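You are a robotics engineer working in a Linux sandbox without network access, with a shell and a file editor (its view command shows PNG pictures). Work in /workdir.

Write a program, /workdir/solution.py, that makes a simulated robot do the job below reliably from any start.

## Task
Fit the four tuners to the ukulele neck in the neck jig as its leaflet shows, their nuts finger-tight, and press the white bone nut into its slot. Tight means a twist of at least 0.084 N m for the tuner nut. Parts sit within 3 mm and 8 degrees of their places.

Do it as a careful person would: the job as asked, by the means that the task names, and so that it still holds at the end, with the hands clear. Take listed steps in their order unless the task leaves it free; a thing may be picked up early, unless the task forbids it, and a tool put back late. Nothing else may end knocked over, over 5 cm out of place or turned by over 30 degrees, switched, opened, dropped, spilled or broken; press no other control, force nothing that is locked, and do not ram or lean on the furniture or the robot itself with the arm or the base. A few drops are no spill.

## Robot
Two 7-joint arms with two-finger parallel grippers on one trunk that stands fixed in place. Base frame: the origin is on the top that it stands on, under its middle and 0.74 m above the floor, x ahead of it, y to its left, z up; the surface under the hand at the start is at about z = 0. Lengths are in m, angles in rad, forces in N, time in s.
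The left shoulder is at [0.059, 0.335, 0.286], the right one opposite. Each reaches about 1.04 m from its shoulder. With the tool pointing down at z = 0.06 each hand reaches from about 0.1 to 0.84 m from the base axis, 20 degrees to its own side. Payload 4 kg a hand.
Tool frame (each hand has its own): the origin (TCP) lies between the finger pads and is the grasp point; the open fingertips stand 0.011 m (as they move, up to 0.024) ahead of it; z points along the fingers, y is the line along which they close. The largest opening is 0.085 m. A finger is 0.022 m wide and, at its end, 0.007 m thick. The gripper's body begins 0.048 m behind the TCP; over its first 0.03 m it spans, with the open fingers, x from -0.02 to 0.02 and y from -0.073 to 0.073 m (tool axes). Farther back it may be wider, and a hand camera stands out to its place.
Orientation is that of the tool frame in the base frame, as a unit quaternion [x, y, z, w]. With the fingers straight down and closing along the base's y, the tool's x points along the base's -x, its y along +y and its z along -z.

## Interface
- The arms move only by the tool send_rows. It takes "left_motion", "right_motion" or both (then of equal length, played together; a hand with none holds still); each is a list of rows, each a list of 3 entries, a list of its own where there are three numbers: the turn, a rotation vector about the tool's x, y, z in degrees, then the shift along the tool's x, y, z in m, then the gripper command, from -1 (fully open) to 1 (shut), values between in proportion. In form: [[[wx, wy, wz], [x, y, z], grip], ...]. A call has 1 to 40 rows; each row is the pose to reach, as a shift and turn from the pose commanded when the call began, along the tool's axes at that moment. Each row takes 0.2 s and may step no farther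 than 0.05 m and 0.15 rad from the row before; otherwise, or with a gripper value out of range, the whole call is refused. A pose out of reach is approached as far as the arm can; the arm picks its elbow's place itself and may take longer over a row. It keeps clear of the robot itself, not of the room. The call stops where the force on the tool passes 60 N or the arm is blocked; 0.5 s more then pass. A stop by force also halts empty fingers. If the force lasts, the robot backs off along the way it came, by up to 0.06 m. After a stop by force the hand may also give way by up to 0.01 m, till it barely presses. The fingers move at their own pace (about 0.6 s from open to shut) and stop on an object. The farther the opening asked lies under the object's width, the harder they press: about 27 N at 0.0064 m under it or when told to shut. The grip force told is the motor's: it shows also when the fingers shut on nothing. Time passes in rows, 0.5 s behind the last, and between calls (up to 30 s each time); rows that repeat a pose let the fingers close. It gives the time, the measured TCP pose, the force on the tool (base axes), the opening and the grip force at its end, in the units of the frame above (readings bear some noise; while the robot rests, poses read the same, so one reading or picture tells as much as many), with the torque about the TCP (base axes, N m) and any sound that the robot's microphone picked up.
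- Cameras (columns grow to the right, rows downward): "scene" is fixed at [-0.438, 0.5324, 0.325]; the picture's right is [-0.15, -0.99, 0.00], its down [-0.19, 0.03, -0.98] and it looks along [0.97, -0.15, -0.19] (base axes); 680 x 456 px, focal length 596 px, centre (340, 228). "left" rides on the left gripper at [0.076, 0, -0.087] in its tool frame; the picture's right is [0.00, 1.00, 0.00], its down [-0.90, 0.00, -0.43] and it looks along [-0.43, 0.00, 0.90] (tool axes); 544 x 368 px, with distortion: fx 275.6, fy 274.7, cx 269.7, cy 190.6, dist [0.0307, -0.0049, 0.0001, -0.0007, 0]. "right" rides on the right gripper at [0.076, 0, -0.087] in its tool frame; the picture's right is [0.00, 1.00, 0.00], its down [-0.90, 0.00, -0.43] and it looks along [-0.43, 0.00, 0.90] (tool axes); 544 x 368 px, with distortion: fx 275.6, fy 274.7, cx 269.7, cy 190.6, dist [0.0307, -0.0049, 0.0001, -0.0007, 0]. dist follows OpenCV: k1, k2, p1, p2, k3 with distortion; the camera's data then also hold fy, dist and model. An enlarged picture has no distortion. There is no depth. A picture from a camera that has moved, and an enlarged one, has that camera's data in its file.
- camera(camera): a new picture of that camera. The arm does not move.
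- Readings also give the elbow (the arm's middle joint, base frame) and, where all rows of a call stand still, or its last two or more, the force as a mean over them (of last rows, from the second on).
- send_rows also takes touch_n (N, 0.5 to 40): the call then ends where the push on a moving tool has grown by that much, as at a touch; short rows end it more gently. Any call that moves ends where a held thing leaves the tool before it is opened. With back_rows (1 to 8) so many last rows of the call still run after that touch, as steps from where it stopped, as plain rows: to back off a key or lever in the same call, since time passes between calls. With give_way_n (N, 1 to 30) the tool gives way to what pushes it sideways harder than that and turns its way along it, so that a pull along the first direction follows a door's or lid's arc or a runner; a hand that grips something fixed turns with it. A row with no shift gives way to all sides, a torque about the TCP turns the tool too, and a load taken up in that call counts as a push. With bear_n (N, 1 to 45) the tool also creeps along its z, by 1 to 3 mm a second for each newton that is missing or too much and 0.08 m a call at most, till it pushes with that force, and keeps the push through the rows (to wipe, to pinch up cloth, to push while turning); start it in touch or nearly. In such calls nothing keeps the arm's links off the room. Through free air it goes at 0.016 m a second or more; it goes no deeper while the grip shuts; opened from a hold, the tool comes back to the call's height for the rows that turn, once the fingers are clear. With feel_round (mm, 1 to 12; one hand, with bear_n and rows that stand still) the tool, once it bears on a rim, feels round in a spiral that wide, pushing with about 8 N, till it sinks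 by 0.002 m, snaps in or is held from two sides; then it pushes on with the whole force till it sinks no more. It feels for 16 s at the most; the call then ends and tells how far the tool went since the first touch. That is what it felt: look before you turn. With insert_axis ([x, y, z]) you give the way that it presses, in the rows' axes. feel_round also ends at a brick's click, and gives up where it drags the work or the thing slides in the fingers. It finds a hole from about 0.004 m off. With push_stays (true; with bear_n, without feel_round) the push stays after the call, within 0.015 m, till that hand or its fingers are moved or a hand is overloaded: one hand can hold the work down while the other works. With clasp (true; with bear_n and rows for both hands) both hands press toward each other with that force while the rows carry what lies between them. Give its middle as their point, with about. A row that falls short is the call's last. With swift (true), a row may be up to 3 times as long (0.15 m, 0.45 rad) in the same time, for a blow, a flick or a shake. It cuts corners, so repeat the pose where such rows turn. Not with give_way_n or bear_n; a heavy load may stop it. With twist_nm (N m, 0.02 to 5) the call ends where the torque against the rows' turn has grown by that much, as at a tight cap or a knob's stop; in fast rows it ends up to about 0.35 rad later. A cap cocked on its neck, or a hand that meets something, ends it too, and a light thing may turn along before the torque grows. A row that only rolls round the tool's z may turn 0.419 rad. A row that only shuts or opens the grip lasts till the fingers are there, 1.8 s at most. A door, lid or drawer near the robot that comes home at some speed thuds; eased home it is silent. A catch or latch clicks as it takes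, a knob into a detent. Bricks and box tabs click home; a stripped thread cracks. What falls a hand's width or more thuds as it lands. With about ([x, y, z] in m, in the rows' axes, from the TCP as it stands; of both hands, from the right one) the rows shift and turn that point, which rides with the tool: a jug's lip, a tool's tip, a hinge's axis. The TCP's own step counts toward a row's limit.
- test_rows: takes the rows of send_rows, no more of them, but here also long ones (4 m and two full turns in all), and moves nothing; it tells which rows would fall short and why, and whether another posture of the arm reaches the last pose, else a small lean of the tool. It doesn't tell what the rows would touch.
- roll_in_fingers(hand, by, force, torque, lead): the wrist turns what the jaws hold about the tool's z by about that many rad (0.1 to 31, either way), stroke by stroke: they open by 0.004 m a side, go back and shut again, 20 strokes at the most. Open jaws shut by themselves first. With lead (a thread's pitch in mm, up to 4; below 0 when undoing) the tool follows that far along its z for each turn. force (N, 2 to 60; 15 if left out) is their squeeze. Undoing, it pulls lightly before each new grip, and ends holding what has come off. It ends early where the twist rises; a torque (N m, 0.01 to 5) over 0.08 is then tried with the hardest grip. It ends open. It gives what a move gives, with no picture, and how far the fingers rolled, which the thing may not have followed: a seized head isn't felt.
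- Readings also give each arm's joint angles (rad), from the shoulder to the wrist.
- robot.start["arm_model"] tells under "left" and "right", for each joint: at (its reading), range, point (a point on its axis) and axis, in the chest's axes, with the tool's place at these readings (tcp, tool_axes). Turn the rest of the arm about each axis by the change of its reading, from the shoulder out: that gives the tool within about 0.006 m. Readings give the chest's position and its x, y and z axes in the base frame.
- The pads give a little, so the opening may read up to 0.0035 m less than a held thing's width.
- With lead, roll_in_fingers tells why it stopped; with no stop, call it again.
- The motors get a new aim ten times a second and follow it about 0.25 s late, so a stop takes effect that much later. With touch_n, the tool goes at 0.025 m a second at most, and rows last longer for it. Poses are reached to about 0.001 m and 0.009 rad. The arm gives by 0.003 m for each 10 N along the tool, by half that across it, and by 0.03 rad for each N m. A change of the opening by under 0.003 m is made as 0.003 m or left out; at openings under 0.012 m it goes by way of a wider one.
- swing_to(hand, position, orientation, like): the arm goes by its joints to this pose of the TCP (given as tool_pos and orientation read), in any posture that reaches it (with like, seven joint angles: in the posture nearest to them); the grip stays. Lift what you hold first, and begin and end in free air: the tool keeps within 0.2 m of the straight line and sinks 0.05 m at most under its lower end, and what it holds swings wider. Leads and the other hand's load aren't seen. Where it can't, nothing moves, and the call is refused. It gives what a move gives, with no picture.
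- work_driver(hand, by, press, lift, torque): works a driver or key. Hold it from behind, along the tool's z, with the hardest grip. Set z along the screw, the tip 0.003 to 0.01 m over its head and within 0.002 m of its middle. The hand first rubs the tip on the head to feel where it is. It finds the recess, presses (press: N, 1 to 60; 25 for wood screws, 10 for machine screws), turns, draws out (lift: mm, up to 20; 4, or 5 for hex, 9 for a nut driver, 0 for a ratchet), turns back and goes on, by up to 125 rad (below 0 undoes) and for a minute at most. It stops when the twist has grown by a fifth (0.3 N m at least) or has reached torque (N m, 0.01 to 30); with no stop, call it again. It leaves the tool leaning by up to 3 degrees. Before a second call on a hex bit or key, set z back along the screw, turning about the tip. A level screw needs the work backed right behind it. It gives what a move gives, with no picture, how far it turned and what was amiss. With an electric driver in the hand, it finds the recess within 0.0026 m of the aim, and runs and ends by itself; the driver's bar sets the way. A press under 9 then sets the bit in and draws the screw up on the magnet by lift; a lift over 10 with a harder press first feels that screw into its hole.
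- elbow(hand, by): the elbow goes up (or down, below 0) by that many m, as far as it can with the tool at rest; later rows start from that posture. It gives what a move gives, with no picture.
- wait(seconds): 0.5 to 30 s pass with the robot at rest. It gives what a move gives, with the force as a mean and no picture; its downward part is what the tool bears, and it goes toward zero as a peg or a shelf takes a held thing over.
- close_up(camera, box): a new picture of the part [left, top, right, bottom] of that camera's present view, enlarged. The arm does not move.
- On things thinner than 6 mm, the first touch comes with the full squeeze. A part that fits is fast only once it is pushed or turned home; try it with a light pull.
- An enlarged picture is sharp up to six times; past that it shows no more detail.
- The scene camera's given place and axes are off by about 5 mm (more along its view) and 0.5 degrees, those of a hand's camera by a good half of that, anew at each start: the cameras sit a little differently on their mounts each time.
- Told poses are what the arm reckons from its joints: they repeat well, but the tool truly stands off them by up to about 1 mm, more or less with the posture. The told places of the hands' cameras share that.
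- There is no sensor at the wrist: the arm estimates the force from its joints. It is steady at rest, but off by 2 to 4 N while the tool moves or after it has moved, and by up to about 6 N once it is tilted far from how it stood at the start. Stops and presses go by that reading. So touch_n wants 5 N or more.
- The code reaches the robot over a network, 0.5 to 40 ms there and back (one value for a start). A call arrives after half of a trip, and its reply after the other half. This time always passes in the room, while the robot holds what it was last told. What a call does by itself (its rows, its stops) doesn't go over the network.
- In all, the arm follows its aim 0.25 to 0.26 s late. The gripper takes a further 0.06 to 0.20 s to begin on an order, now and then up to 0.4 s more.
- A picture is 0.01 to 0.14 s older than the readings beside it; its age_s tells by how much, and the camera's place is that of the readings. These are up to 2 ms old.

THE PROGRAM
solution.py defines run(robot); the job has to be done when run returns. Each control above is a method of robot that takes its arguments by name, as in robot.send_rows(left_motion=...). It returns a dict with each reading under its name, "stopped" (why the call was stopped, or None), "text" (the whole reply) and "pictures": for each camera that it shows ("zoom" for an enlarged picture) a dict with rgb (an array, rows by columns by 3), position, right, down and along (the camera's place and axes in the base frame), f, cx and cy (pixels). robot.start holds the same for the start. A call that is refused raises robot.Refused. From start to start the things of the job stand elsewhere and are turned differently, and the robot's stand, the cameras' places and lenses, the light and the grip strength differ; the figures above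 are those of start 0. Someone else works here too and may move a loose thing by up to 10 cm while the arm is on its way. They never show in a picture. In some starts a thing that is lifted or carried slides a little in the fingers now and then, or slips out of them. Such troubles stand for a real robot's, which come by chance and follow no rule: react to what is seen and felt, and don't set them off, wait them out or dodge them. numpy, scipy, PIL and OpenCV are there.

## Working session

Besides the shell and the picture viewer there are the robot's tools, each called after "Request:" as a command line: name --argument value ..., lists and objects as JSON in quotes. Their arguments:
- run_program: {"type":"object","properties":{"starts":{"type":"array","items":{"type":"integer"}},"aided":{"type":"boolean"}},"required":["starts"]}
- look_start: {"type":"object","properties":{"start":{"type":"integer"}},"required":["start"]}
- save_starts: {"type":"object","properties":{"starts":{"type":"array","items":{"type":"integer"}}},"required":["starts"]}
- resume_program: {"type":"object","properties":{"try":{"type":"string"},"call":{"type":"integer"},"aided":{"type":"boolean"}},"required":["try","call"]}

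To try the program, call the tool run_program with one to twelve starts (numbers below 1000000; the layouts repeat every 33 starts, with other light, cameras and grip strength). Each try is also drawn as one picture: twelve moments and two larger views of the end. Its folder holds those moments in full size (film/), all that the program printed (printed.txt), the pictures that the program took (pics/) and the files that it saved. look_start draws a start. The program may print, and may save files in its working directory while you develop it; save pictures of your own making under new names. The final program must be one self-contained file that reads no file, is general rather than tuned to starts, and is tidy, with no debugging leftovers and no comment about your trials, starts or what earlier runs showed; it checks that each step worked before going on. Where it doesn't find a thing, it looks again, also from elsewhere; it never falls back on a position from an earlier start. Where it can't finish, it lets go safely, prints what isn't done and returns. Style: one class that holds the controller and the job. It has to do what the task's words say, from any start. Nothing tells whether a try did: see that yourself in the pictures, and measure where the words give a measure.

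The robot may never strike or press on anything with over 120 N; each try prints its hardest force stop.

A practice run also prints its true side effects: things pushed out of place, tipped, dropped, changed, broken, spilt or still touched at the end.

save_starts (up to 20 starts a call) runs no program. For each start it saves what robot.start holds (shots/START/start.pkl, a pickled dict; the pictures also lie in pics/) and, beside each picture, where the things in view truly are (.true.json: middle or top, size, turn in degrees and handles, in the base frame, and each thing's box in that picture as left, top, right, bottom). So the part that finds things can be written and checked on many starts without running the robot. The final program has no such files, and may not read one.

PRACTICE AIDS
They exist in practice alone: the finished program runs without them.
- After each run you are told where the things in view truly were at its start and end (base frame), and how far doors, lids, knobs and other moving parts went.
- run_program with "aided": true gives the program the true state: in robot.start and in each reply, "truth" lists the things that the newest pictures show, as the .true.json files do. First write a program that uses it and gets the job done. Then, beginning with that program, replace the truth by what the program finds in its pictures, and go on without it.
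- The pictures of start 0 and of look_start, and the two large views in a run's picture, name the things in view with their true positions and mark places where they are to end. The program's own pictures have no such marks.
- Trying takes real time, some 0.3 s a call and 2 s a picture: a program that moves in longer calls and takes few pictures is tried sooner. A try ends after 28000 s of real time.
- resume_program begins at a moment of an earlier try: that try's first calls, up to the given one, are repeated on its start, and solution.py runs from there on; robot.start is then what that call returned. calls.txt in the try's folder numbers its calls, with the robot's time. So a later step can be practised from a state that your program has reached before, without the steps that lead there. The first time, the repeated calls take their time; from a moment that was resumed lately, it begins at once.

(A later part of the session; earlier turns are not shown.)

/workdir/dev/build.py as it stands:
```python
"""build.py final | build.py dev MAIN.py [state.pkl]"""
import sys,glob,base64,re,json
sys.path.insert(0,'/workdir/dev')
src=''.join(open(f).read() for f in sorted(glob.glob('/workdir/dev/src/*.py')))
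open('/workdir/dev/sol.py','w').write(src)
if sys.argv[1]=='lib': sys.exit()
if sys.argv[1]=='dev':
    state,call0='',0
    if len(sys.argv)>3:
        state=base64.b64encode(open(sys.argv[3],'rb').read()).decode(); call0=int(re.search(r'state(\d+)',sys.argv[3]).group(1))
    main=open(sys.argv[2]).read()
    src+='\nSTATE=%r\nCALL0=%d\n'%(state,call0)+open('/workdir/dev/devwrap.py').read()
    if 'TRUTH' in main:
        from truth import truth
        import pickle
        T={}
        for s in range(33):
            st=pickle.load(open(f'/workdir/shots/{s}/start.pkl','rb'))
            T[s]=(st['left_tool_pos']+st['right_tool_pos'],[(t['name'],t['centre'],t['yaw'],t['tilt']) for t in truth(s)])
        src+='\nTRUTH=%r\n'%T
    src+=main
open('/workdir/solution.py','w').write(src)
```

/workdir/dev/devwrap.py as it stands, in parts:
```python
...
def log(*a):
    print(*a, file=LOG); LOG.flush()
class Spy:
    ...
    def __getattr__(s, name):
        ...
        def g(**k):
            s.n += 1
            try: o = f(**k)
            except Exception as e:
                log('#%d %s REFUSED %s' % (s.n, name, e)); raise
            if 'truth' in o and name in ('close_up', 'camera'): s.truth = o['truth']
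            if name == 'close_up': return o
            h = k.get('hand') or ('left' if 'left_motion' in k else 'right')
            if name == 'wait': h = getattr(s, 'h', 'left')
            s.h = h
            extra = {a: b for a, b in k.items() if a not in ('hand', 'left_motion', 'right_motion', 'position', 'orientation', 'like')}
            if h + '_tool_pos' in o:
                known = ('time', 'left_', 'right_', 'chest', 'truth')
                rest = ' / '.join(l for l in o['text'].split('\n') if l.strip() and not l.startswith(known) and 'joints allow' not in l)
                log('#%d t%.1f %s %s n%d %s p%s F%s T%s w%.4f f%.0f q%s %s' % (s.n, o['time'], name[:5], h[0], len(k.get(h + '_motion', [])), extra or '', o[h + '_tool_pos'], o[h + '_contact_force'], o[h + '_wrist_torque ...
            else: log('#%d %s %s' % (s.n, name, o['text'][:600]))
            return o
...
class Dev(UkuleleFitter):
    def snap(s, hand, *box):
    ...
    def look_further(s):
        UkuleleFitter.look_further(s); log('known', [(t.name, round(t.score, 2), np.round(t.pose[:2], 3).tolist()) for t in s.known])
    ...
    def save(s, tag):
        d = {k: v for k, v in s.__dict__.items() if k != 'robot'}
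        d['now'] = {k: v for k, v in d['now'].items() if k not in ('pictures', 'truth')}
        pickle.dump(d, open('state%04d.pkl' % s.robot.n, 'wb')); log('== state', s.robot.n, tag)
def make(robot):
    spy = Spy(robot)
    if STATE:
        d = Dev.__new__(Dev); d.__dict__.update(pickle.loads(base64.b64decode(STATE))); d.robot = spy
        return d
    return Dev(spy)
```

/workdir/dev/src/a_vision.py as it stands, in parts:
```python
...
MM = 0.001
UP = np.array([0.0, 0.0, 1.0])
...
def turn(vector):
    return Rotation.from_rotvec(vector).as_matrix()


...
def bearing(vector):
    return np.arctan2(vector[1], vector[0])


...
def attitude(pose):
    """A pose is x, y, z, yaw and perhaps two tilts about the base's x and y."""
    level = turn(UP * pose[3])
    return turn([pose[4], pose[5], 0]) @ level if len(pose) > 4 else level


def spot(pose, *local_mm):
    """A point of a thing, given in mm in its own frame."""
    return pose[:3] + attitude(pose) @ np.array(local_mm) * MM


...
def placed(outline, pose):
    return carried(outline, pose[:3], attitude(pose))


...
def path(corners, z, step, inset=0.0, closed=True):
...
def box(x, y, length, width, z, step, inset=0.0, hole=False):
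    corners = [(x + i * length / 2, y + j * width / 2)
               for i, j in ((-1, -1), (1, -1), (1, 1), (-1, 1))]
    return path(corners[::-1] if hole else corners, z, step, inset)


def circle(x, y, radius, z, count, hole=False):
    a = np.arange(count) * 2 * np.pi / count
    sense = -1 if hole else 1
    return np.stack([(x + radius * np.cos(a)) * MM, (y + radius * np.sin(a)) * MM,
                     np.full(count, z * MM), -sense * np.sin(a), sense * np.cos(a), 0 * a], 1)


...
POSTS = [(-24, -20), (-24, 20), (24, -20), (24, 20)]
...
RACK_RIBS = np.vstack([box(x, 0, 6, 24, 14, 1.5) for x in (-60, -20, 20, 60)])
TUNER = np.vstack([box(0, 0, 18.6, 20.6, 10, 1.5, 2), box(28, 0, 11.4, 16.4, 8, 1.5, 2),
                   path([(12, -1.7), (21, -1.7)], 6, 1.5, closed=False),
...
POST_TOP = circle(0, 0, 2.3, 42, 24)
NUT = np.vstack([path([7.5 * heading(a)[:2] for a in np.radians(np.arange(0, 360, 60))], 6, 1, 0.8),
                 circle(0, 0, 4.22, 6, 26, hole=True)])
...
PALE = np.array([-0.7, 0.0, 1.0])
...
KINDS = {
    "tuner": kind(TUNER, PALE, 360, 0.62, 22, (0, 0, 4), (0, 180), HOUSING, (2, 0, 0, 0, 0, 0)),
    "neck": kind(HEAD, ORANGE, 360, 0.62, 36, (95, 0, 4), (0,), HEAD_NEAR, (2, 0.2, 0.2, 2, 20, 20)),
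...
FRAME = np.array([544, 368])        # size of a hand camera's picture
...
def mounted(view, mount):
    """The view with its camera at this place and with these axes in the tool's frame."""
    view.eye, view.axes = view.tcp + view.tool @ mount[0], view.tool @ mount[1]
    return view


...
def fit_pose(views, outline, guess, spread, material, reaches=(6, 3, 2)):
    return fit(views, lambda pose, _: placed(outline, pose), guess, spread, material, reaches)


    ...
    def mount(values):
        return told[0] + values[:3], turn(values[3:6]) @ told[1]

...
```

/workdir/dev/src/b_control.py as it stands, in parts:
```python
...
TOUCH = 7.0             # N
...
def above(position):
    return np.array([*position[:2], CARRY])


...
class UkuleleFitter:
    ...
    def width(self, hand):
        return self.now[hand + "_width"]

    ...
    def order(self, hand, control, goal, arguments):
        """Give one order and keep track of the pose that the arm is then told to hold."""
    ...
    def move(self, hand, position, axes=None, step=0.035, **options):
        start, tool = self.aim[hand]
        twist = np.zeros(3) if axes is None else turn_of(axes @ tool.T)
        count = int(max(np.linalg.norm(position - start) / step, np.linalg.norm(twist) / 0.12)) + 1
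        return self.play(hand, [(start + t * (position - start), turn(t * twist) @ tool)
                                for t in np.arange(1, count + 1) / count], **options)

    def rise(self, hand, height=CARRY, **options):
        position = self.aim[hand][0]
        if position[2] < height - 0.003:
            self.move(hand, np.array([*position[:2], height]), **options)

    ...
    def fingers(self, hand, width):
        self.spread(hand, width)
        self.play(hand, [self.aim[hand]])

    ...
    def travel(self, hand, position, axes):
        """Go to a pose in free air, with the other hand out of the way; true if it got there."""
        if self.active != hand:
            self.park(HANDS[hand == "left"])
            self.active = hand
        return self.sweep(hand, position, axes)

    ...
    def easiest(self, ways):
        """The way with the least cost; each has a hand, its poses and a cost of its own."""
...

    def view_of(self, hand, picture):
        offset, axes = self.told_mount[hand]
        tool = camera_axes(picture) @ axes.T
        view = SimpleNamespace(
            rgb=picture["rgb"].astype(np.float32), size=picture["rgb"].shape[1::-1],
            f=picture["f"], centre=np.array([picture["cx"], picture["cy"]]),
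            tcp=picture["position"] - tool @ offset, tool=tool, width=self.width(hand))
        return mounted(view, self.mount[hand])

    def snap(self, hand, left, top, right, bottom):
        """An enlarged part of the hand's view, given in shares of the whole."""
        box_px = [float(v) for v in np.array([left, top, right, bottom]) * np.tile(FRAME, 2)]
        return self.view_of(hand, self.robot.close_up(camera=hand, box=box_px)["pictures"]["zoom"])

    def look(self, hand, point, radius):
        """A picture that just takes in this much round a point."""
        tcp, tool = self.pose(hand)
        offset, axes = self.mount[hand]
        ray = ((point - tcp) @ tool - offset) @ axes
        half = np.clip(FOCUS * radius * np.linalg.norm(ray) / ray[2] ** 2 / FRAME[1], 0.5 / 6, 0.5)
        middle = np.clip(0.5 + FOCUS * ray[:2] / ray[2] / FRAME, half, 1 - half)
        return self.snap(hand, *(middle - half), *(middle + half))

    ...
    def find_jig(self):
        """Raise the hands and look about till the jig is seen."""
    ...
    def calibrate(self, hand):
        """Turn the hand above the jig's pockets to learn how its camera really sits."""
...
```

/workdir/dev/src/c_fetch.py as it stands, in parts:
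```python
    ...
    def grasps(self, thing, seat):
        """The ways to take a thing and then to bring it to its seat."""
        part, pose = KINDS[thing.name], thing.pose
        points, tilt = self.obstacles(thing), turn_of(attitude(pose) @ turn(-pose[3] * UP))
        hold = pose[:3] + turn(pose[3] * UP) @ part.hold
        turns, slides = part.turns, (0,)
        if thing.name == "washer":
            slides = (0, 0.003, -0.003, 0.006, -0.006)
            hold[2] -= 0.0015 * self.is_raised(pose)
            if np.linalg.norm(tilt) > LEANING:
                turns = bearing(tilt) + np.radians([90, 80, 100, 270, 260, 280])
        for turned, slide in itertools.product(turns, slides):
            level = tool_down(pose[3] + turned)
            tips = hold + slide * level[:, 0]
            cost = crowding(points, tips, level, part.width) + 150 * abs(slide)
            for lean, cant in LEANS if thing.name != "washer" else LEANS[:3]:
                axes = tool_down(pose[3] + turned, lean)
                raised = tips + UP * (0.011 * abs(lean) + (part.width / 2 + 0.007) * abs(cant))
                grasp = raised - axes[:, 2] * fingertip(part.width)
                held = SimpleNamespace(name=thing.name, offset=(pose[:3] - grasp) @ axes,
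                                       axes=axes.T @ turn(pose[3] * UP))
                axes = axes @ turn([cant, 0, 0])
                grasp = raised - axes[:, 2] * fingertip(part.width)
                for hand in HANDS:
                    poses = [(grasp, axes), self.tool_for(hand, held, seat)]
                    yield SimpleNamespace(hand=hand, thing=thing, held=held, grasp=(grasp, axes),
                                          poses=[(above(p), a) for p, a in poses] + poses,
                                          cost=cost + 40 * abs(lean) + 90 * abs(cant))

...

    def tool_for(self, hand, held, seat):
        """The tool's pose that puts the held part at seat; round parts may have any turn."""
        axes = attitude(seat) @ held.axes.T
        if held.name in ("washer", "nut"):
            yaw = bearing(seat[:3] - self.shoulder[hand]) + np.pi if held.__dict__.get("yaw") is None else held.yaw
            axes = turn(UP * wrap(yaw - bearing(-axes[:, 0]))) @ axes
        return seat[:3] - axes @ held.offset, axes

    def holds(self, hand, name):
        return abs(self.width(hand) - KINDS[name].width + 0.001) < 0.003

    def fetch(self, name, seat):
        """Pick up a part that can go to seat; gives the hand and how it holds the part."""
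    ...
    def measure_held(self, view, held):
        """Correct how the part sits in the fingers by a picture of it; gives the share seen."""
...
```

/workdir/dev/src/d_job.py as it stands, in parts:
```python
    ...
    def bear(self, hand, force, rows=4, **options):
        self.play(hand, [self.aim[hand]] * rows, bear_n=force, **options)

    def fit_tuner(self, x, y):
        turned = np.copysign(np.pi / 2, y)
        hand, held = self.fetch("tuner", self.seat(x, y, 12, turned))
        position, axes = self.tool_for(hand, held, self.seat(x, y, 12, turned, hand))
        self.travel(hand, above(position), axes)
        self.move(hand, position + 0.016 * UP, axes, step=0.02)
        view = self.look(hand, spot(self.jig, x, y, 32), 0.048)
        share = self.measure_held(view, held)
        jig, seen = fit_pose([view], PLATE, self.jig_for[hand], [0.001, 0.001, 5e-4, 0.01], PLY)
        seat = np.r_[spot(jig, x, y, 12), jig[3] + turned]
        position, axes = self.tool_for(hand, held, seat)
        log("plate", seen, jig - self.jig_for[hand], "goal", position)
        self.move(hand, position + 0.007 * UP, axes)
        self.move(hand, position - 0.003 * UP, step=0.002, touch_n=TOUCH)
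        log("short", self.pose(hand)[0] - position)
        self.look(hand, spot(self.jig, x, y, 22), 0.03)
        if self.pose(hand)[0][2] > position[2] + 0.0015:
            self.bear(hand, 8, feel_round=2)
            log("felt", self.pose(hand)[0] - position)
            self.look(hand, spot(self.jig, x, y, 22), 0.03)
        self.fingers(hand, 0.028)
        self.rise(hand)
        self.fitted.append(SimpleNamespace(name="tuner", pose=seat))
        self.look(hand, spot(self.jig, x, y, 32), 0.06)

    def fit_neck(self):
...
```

View /workdir/dev/m.png

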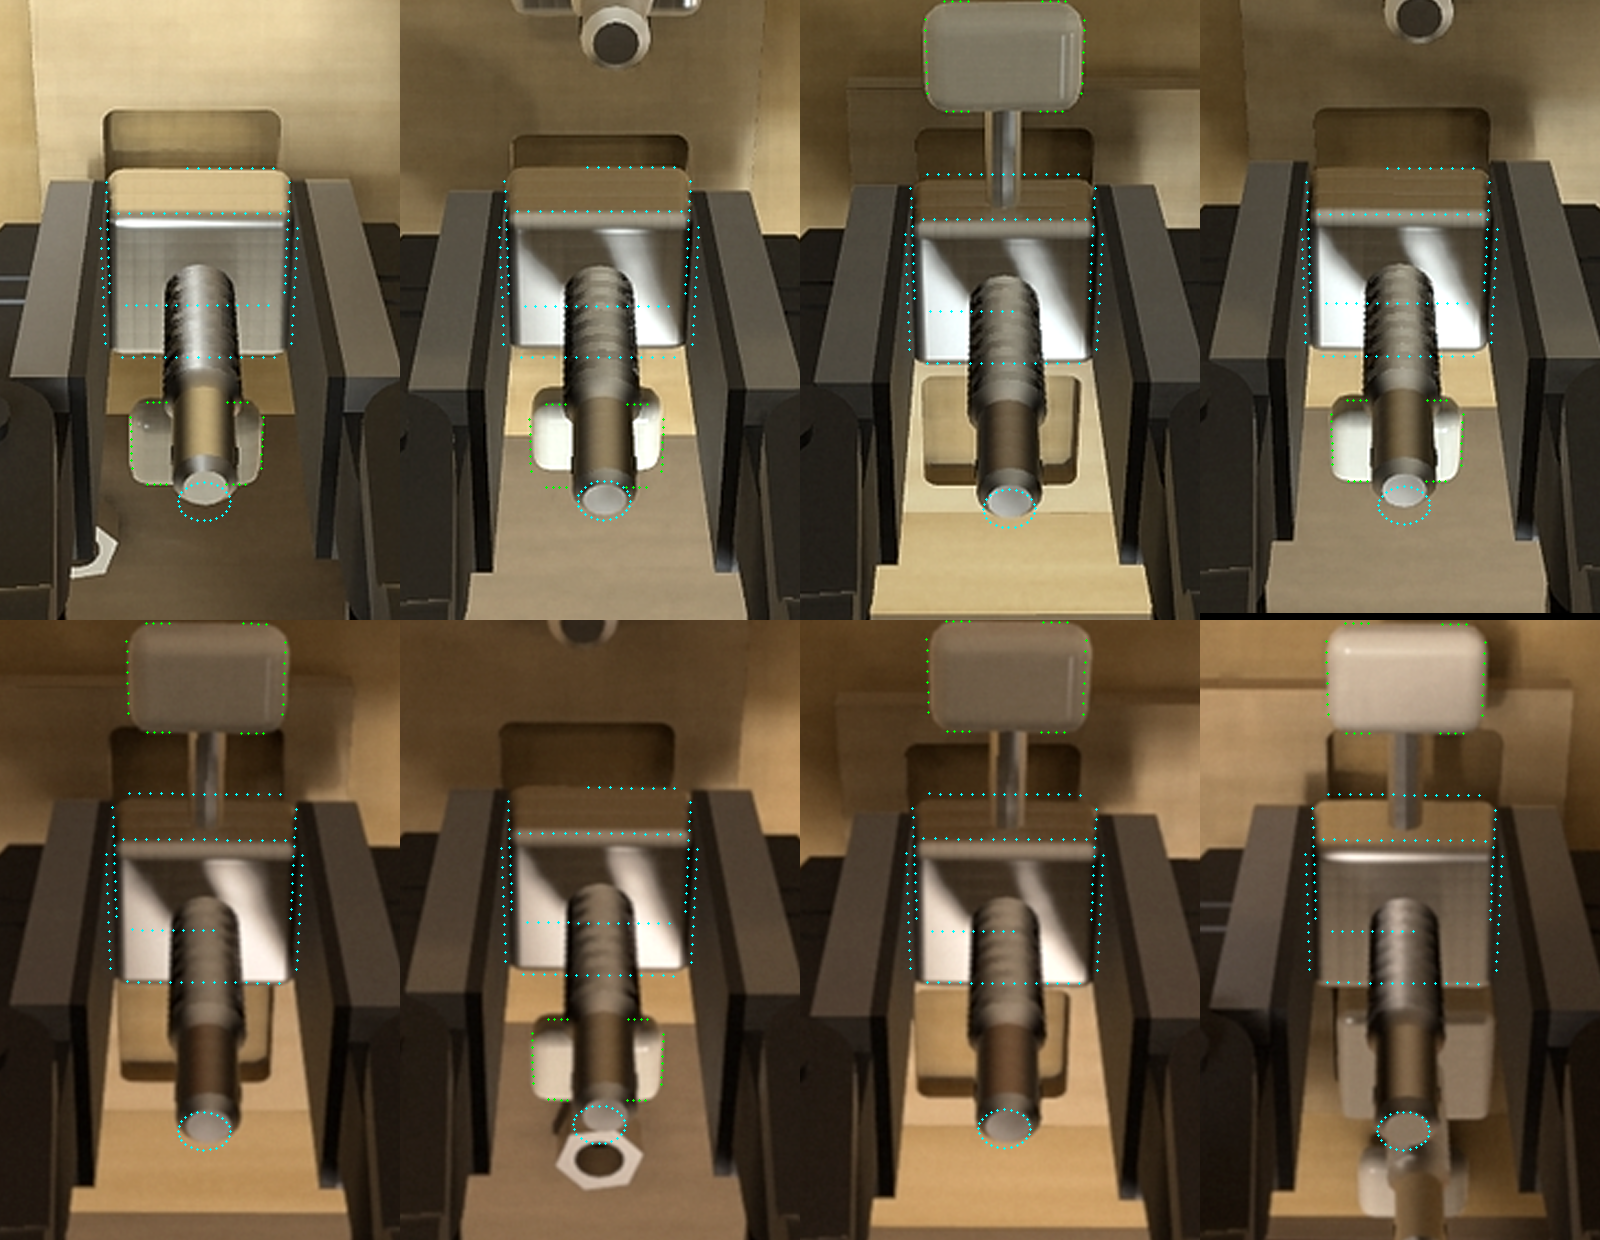

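```bash
cd /workdir/dev; python3 - <<'EOF'
s=open('src/a_vision.py').read()
old=s[s.index('TUNER = np.vstack'):s.index('NUT = np.vstack')]
s=s.replace(old,'''BUTTON = box(27.6, 0, 13.6, 16.9, 5.6, 1, 2.5)
TUNER = np.vstack([box(0, 0, 19.4, 21, 10, 1.5, 2), BUTTON[::2],
                   path([(12, -1.7), (20, -1.7)], 6, 1.5, closed=False),
                   path([(20, 1.7), (12, 1.7)], 6, 1.5, closed=False)])
TUNER_ENDS = np.vstack([box(0, 0, 19.4, 21, 10, 0.7, 2), BUTTON])
TUNER_ENDS = TUNER_ENDS[(np.abs(TUNER_ENDS[:, 1]) > 0.004) & (np.abs(TUNER_ENDS[:, 1]) < 0.01)]
POST_TOP = circle(0, 0, 3, 41.3, 36)
''')
s=s.replace("HOUSING, (2, 0, 0, 0, 0, 0)","TUNER_ENDS, (2, 0, 0.3, 0, 30, 0)")
open('src/a_vision.py','w').write(s)

s=open('src/b_control.py').read()
old=s[s.index('    def view_of('):s.index('    def look(self')]
s=s.replace(old,'''    def snap(self, hand, left, top, right, bottom):
        """An enlarged part of the hand's view, given in shares of the whole."""
        box_px = [float(v) for v in np.array([left, top, right, bottom]) * np.tile(FRAME, 2)]
        picture = self.robot.close_up(camera=hand, box=box_px)["pictures"]["zoom"]
        tcp, tool = self.pose(hand)
        view = SimpleNamespace(rgb=picture["rgb"].astype(np.float32), size=picture["rgb"].shape[1::-1],
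                               f=picture["f"], centre=np.array([picture["cx"], picture["cy"]]),
                               tcp=tcp, tool=tool, width=self.width(hand))
        return mounted(view, self.mount[hand])

''')
open('src/b_control.py','w').write(s)

s=open('src/c_fetch.py').read()
old=s[s.index('    def tool_for('):s.index('    def holds(')]
s=s.replace(old,'''    def tool_for(self, held, seat, yaw=None):
        """The tool's pose that puts the held part at seat; a round part lets the hand face any yaw."""
        axes = attitude(seat) @ held.axes.T
        if yaw is not None:
            axes = turn(UP * (yaw - bearing(-axes[:, 0]))) @ axes
        return seat[:3] - axes @ held.offset, axes

''')
s=s.replace("poses = [(grasp, axes), self.tool_for(hand, held, seat)]","""yaw = bearing(seat[:3] - self.shoulder[hand]) + np.pi if part.period < 2 else None
                    poses = [(grasp, axes), self.tool_for(held, seat, yaw)]""")
open('src/c_fetch.py','w').write(s)
s=open('src/d_job.py').read()
s=s.replace('self.tool_for(hand, held,','self.tool_for(held,')
s+='''
    def find_post(self, view, guess):
        def shape(values, v):
            edges = placed(POST_TOP, np.r_[values, guess[2] , 0])
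            return edges[np.sum(np.cross(edges[:, 3:], UP) * (v.eye - edges[:, :3]), 1) < 0.02]

        keep = placed(POST_TOP, guess)
        keep = np.sum(np.cross(keep[:, 3:], UP) * (view.eye - keep[:, :3]), 1) < 0.02
        pose, share = fit_pose([view], POST_TOP[keep], guess, [0.001, 0.001, 1e-6, 1e-6], PALE, (16, 8, 4, 2))
        log("post", share, (pose - guess) * 1000)
        return pose

    def over_post(self, name, x, y, z):
        hand, held = self.fetch(name, self.seat(x, y, z))
        seat = self.seat(x, y, z, 0, hand)
        outward = bearing(seat[:3] - self.shoulder[hand])
        ways = [SimpleNamespace(hand=hand, yaw=outward + a, cost=abs(a - np.pi) * (name == "nut"), poses=[self.tool_for(held, seat, outward + a)]) for a in np.radians(np.arange(45, 316, 15))]
        way = self.easiest(ways)
        position, axes = way.poses[0]
        self.travel(hand, above(position), axes)
        self.move(hand, position + (0.08 - z * MM) * UP)
        view = self.look(hand, spot(self.jig, x, y, 68), 0.022)
        self.measure_held(view, held)
        post = self.find_post(view, self.seat(x, y, 12, 0, hand))
        seat[:2] = post[:2]
        return hand, held, seat, self.tool_for(held, seat, way.yaw)

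    def fit_washer(self, x, y):
        hand, held, seat, (position, axes) = self.over_post("washer", x, y, 34)
        self.move(hand, position + 0.024 * UP, axes, step=0.01)
        self.look(hand, spot(self.jig, x, y, 54), 0.022)
        self.move(hand, position + 0.012 * UP, step=0.002, touch_n=5)
        log("short", self.pose(hand)[0] - position)
        self.look(hand, spot(self.jig, x, y, 46), 0.022)
        self.move(hand, position + 0.002 * UP, step=0.001, touch_n=5)
        log("short", self.pose(hand)[0] - position)
        self.look(hand, spot(self.jig, x, y, 42), 0.022)
        self.fingers(hand, 0.024)
        self.rise(hand)
        self.look(hand, spot(self.jig, x, y, 42), 0.022)
        self.fitted.append(SimpleNamespace(name="washer", pose=seat))

    def fit_nut(self, x, y):
        hand, held, seat, (position, axes) = self.over_post("nut", x, y, 36)
        self.move(hand, position + 0.022 * UP, axes, step=0.01)
        self.move(hand, position + 0.010 * UP, step=0.002, touch_n=5)
        log("short", self.pose(hand)[0] - position)
        self.look(hand, spot(self.jig, x, y, 46), 0.022)
        self.move(hand, position - 0.001 * UP, step=0.001, touch_n=5)
        log("short", self.pose(hand)[0] - position)
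        self.look(hand, spot(self.jig, x, y, 42), 0.022)
        for _ in range(3):
            self.order(hand, "roll_in_fingers", self.aim[hand], dict(hand=hand, by=12, force=20, torque=0.12, lead=1.25))
            log("rolled", self.pose(hand)[0] - position, self.now["text"][-500:])
            self.look(hand, spot(self.jig, x, y, 42), 0.022)
        self.rise(hand)
        self.look(hand, spot(self.jig, x, y, 42), 0.022)
        self.fitted.append(SimpleNamespace(name="nut", pose=seat))

    def fit_bone(self):
        hand, held = self.fetch("bone nut", self.seat(73, 0, 38))
        position, axes = self.tool_for(held, self.seat(73, 0, 38, 0, hand))
        self.travel(hand, above(position), axes)
        self.move(hand, position + 0.014 * UP, axes, step=0.02)
        view = self.look(hand, spot(self.jig, 73, 0, 48), 0.036)
        self.measure_held(view, held)
        position, axes = self.tool_for(held, self.seat(73, 0, 38, 0, hand))
        self.move(hand, position + 0.008 * UP, axes)
        self.move(hand, position - 0.003 * UP, step=0.002, touch_n=TOUCH)
        log("short", self.pose(hand)[0] - position)
        self.look(hand, spot(self.jig, 73, 0, 42), 0.03)
        self.bear(hand, 20, 8)
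        log("borne", self.pose(hand)[0] - position)
        self.look(hand, spot(self.jig, 73, 0, 42), 0.03)
        self.fingers(hand, 0.016)
        self.rise(hand)
        self.look(hand, spot(self.jig, 73, 0, 42), 0.036)
'''
open('src/d_job.py','w').write(s)
s=open('devwrap.py').read()
s=s.replace("            if name == 'close_up': return o\n","            if name == 'close_up':\n                if not hasattr(Spy, 'said'): Spy.said = log('close_up keys', list(o))\n                return o\n")
open('devwrap.py','w').write(s)
EOF
cat > m2.py <<'EOF'
def run(robot):
    d = make(robot)
    d.find_jig(); d.calibrate('left'); log('jig', d.jig)
    for _ in range(3): d.look_further()
    d.save('surveyed')
    for x, y in POSTS:
        d.fit_tuner(x, y); d.save('tuner')
    d.fit_neck(); d.save('neck')
    d.fit_washer(*POSTS[0]); d.save('washer')
    d.fit_nut(*POSTS[0]); d.save('nut')
    d.fit_bone(); d.save('bone')
EOF
python3 build.py dev m2.py
```

```text
(no output)
```

Request:
run_program --starts '[28,1,5]' --aided true

```text
start 28: the program ran to its end; ended at 415 s after 194 calls; force stops 0; side effects: none; picture: runs/012_start28/film.png
truly, at the start (base frame, m): ukulele neck middle [0.436, 0.234, 0.011], turned -88.0 degrees; ukulele tuner middle [0.1, -0.091, 0.021], turned -70.0 degrees; brass tuner washer middle [0.4, -0.042, 0.015], turned -93.0 degrees; ukulele tuner middle [0.118, -0.025, 0.021], turned -128.0 degrees; brass tuner washer middle [0.4, -0.08, 0.015], turned -90.0 degrees; ukulele tuner middle [0.267, -0.242, 0.021], turned 49.0 degrees; brass tuner washer middle [0.395, -0.118, 0.015], turned -94.0 degrees; ukulele tuner middle [0.342, -0.048, 0.021], turned -153.0 degrees; brass tuner washer middle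 [0.411, -0.158, 0.013], turned -74.0 degrees; tuner nut middle [0.446, -0.159, 0.003], turned -29.0 degrees; tuner nut middle [0.237, -0.051, 0.003], turned 94.0 degrees; tuner nut middle [0.21, -0.258, 0.003], turned 41.0 degrees; tuner nut middle [0.222, 0.064, 0.003], turned 131.0 degrees; white bone nut middle [0.117, 0.053, 0.005], turned -49.0 degrees; tuner leaflet middle [0.609, 0.095, 0.133], turned -86.0 degrees; maple spacer middle [0.362, -0.35, 0.016], turned -90.0 degrees
truly, at the end (base frame, m): ukulele neck middle [0.318, 0.212, 0.036], turned -89.0 degrees; ukulele tuner middle [0.352, 0.114, 0.033], turned -90.0 degrees; brass tuner washer middle [0.4, -0.042, 0.015], turned -93.0 degrees; ukulele tuner middle [0.287, 0.114, 0.033], turned 90.0 degrees; brass tuner washer middle [0.4, -0.08, 0.015], turned -90.0 degrees; ukulele tuner middle [0.288, 0.066, 0.033], turned 90.0 degrees; brass tuner washer middle [0.395, -0.118, 0.015], turned -94.0 degrees; ukulele tuner middle [0.351, 0.066, 0.037], turned -88.0 degrees; tuner nut middle [0.446, -0.159, 0.003], turned -29.0 degrees; tuner nut middle [0.237, -0.051, 0.003], turned 94.0 degrees; tuner nut middle [0.21, -0.258, 0.003], turned 41.0 degrees; tuner nut middle [0.338, 0.066, 0.044], turned -106.0 degrees; white bone nut middle [0.318, 0.163, 0.047], turned -90.0 degrees; tuner leaflet middle [0.609, 0.095, 0.133], turned -86.0 degrees

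start 1: the program ran to its end; ended at 448 s after 183 calls; force stops 0; side effects: none; picture: runs/012_start1/film.png
truly, at the start (base frame, m): ukulele neck middle [0.445, 0.112, 0.011], turned -90.0 degrees; ukulele tuner middle [0.214, -0.311, 0.021], turned -173.0 degrees; brass tuner washer middle [0.4, -0.14, 0.015], turned -90.0 degrees; ukulele tuner middle [0.319, -0.258, 0.021], turned -111.0 degrees; brass tuner washer middle [0.396, -0.182, 0.015], turned -86.0 degrees; brass tuner washer middle [0.4, -0.22, 0.015], turned -90.0 degrees; ukulele tuner middle [0.049, -0.08, 0.021], turned 64.0 degrees; brass tuner washer middle [0.399, -0.26, 0.015], turned -102.0 degrees; tuner nut middle [0.281, -0.147, 0.003], turned 105.0 degrees; tuner nut middle [0.519, -0.264, 0.003], turned -56.0 degrees; tuner nut middle [0.437, -0.1, 0.003], turned -168.0 degrees; tuner nut middle [0.485, -0.252, 0.003], turned -171.0 degrees; white bone nut middle [0.379, -0.098, 0.005], turned 138.0 degrees; tuner leaflet middle [0.609, 0.0, 0.133], turned -90.0 degrees; maple spacer middle [0.362, -0.45, 0.016], turned -90.0 degrees; cream slug coil middle [0.425, -0.49, 0.006], turned -90.0 degrees
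truly, at the end (base frame, m): ukulele neck middle [0.319, 0.111, 0.034], turned -90.0 degrees; ukulele tuner middle [0.352, 0.014, 0.033], turned -89.0 degrees; brass tuner washer middle [0.34, -0.034, 0.037], turned -70.0 degrees; ukulele tuner middle [0.352, -0.034, 0.033], turned -92.0 degrees; brass tuner washer middle [0.396, -0.182, 0.015], turned -86.0 degrees; ukulele tuner middle [0.288, -0.034, 0.033], turned 90.0 degrees; brass tuner washer middle [0.4, -0.22, 0.015], turned -90.0 degrees; ukulele tuner middle [0.288, 0.014, 0.033], turned 89.0 degrees; brass tuner washer middle [0.399, -0.26, 0.015], turned -102.0 degrees; tuner nut middle [0.34, -0.034, 0.041], turned -45.0 degrees; tuner nut middle [0.519, -0.264, 0.003], turned -56.0 degrees; tuner nut middle [0.437, -0.1, 0.003], turned -168.0 degrees; tuner nut middle [0.485, -0.252, 0.003], turned -171.0 degrees; white bone nut middle [0.32, 0.062, 0.046], turned -90.0 degrees; tuner leaflet middle [0.609, 0.0, 0.133], turned -90.0 degrees; pickup base plate middle [0.341, -0.613, 0.024], turned -90.0 degrees

start 5: the program ran to its end; ended at 547 s after 236 calls; force stops 0; side effects: none; picture: runs/012_start5/film.png
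truly, at the start (base frame, m): ukulele neck middle [0.316, 0.214, 0.011], turned -89.0 degrees; ukulele tuner middle [0.157, -0.151, 0.021], turned -173.0 degrees; brass tuner washer middle [0.251, -0.092, 0.015], turned -96.0 degrees; ukulele tuner middle [0.313, -0.068, 0.021], turned -144.0 degrees; brass tuner washer middle [0.25, -0.13, 0.015], turned -90.0 degrees; ukulele tuner middle [0.065, 0.12, 0.021], turned 89.0 degrees; brass tuner washer middle [0.25, -0.17, 0.015], turned -90.0 degrees; brass tuner washer middle [0.254, -0.209, 0.015], turned -98.0 degrees; tuner nut middle [0.392, -0.187, 0.003], turned -125.0 degrees; tuner nut middle [0.308, -0.121, 0.003], turned 67.0 degrees; tuner nut middle [0.345, -0.14, 0.003], turned -24.0 degrees; tuner nut middle [0.341, -0.238, 0.003], turned 44.0 degrees; white bone nut middle [-0.051, -0.109, 0.005], turned -154.0 degrees; tuner leaflet middle [0.479, 0.06, 0.133], turned -90.0 degrees; pickup leaflet middle [0.479, -0.55, 0.133], turned -90.0 degrees
truly, at the end (base frame, m): ukulele neck middle [0.17, 0.163, 0.034], turned -90.0 degrees; ukulele tuner middle [0.202, 0.016, 0.033], turned -92.0 degrees; brass tuner washer middle [0.251, -0.092, 0.015], turned -96.0 degrees; ukulele tuner middle [0.202, 0.064, 0.033], turned -90.0 degrees; brass tuner washer middle [0.25, -0.13, 0.015], turned -90.0 degrees; ukulele tuner middle [0.138, 0.064, 0.033], turned 91.0 degrees; ukulele tuner middle [0.138, 0.016, 0.033], turned 90.0 degrees; brass tuner washer middle [0.254, -0.209, 0.015], turned -98.0 degrees; tuner nut middle [0.392, -0.187, 0.003], turned -125.0 degrees; tuner nut middle [0.19, 0.016, 0.041], turned -60.0 degrees; tuner nut middle [0.345, -0.14, 0.003], turned -24.0 degrees; tuner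 nut middle [0.341, -0.238, 0.003], turned 44.0 degrees; white bone nut middle [0.17, 0.114, 0.045], turned -90.0 degrees; tuner leaflet middle [0.479, 0.06, 0.133], turned -90.0 degrees; pickup leaflet middle [0.479, -0.55, 0.133], turned -90.0 degrees
```

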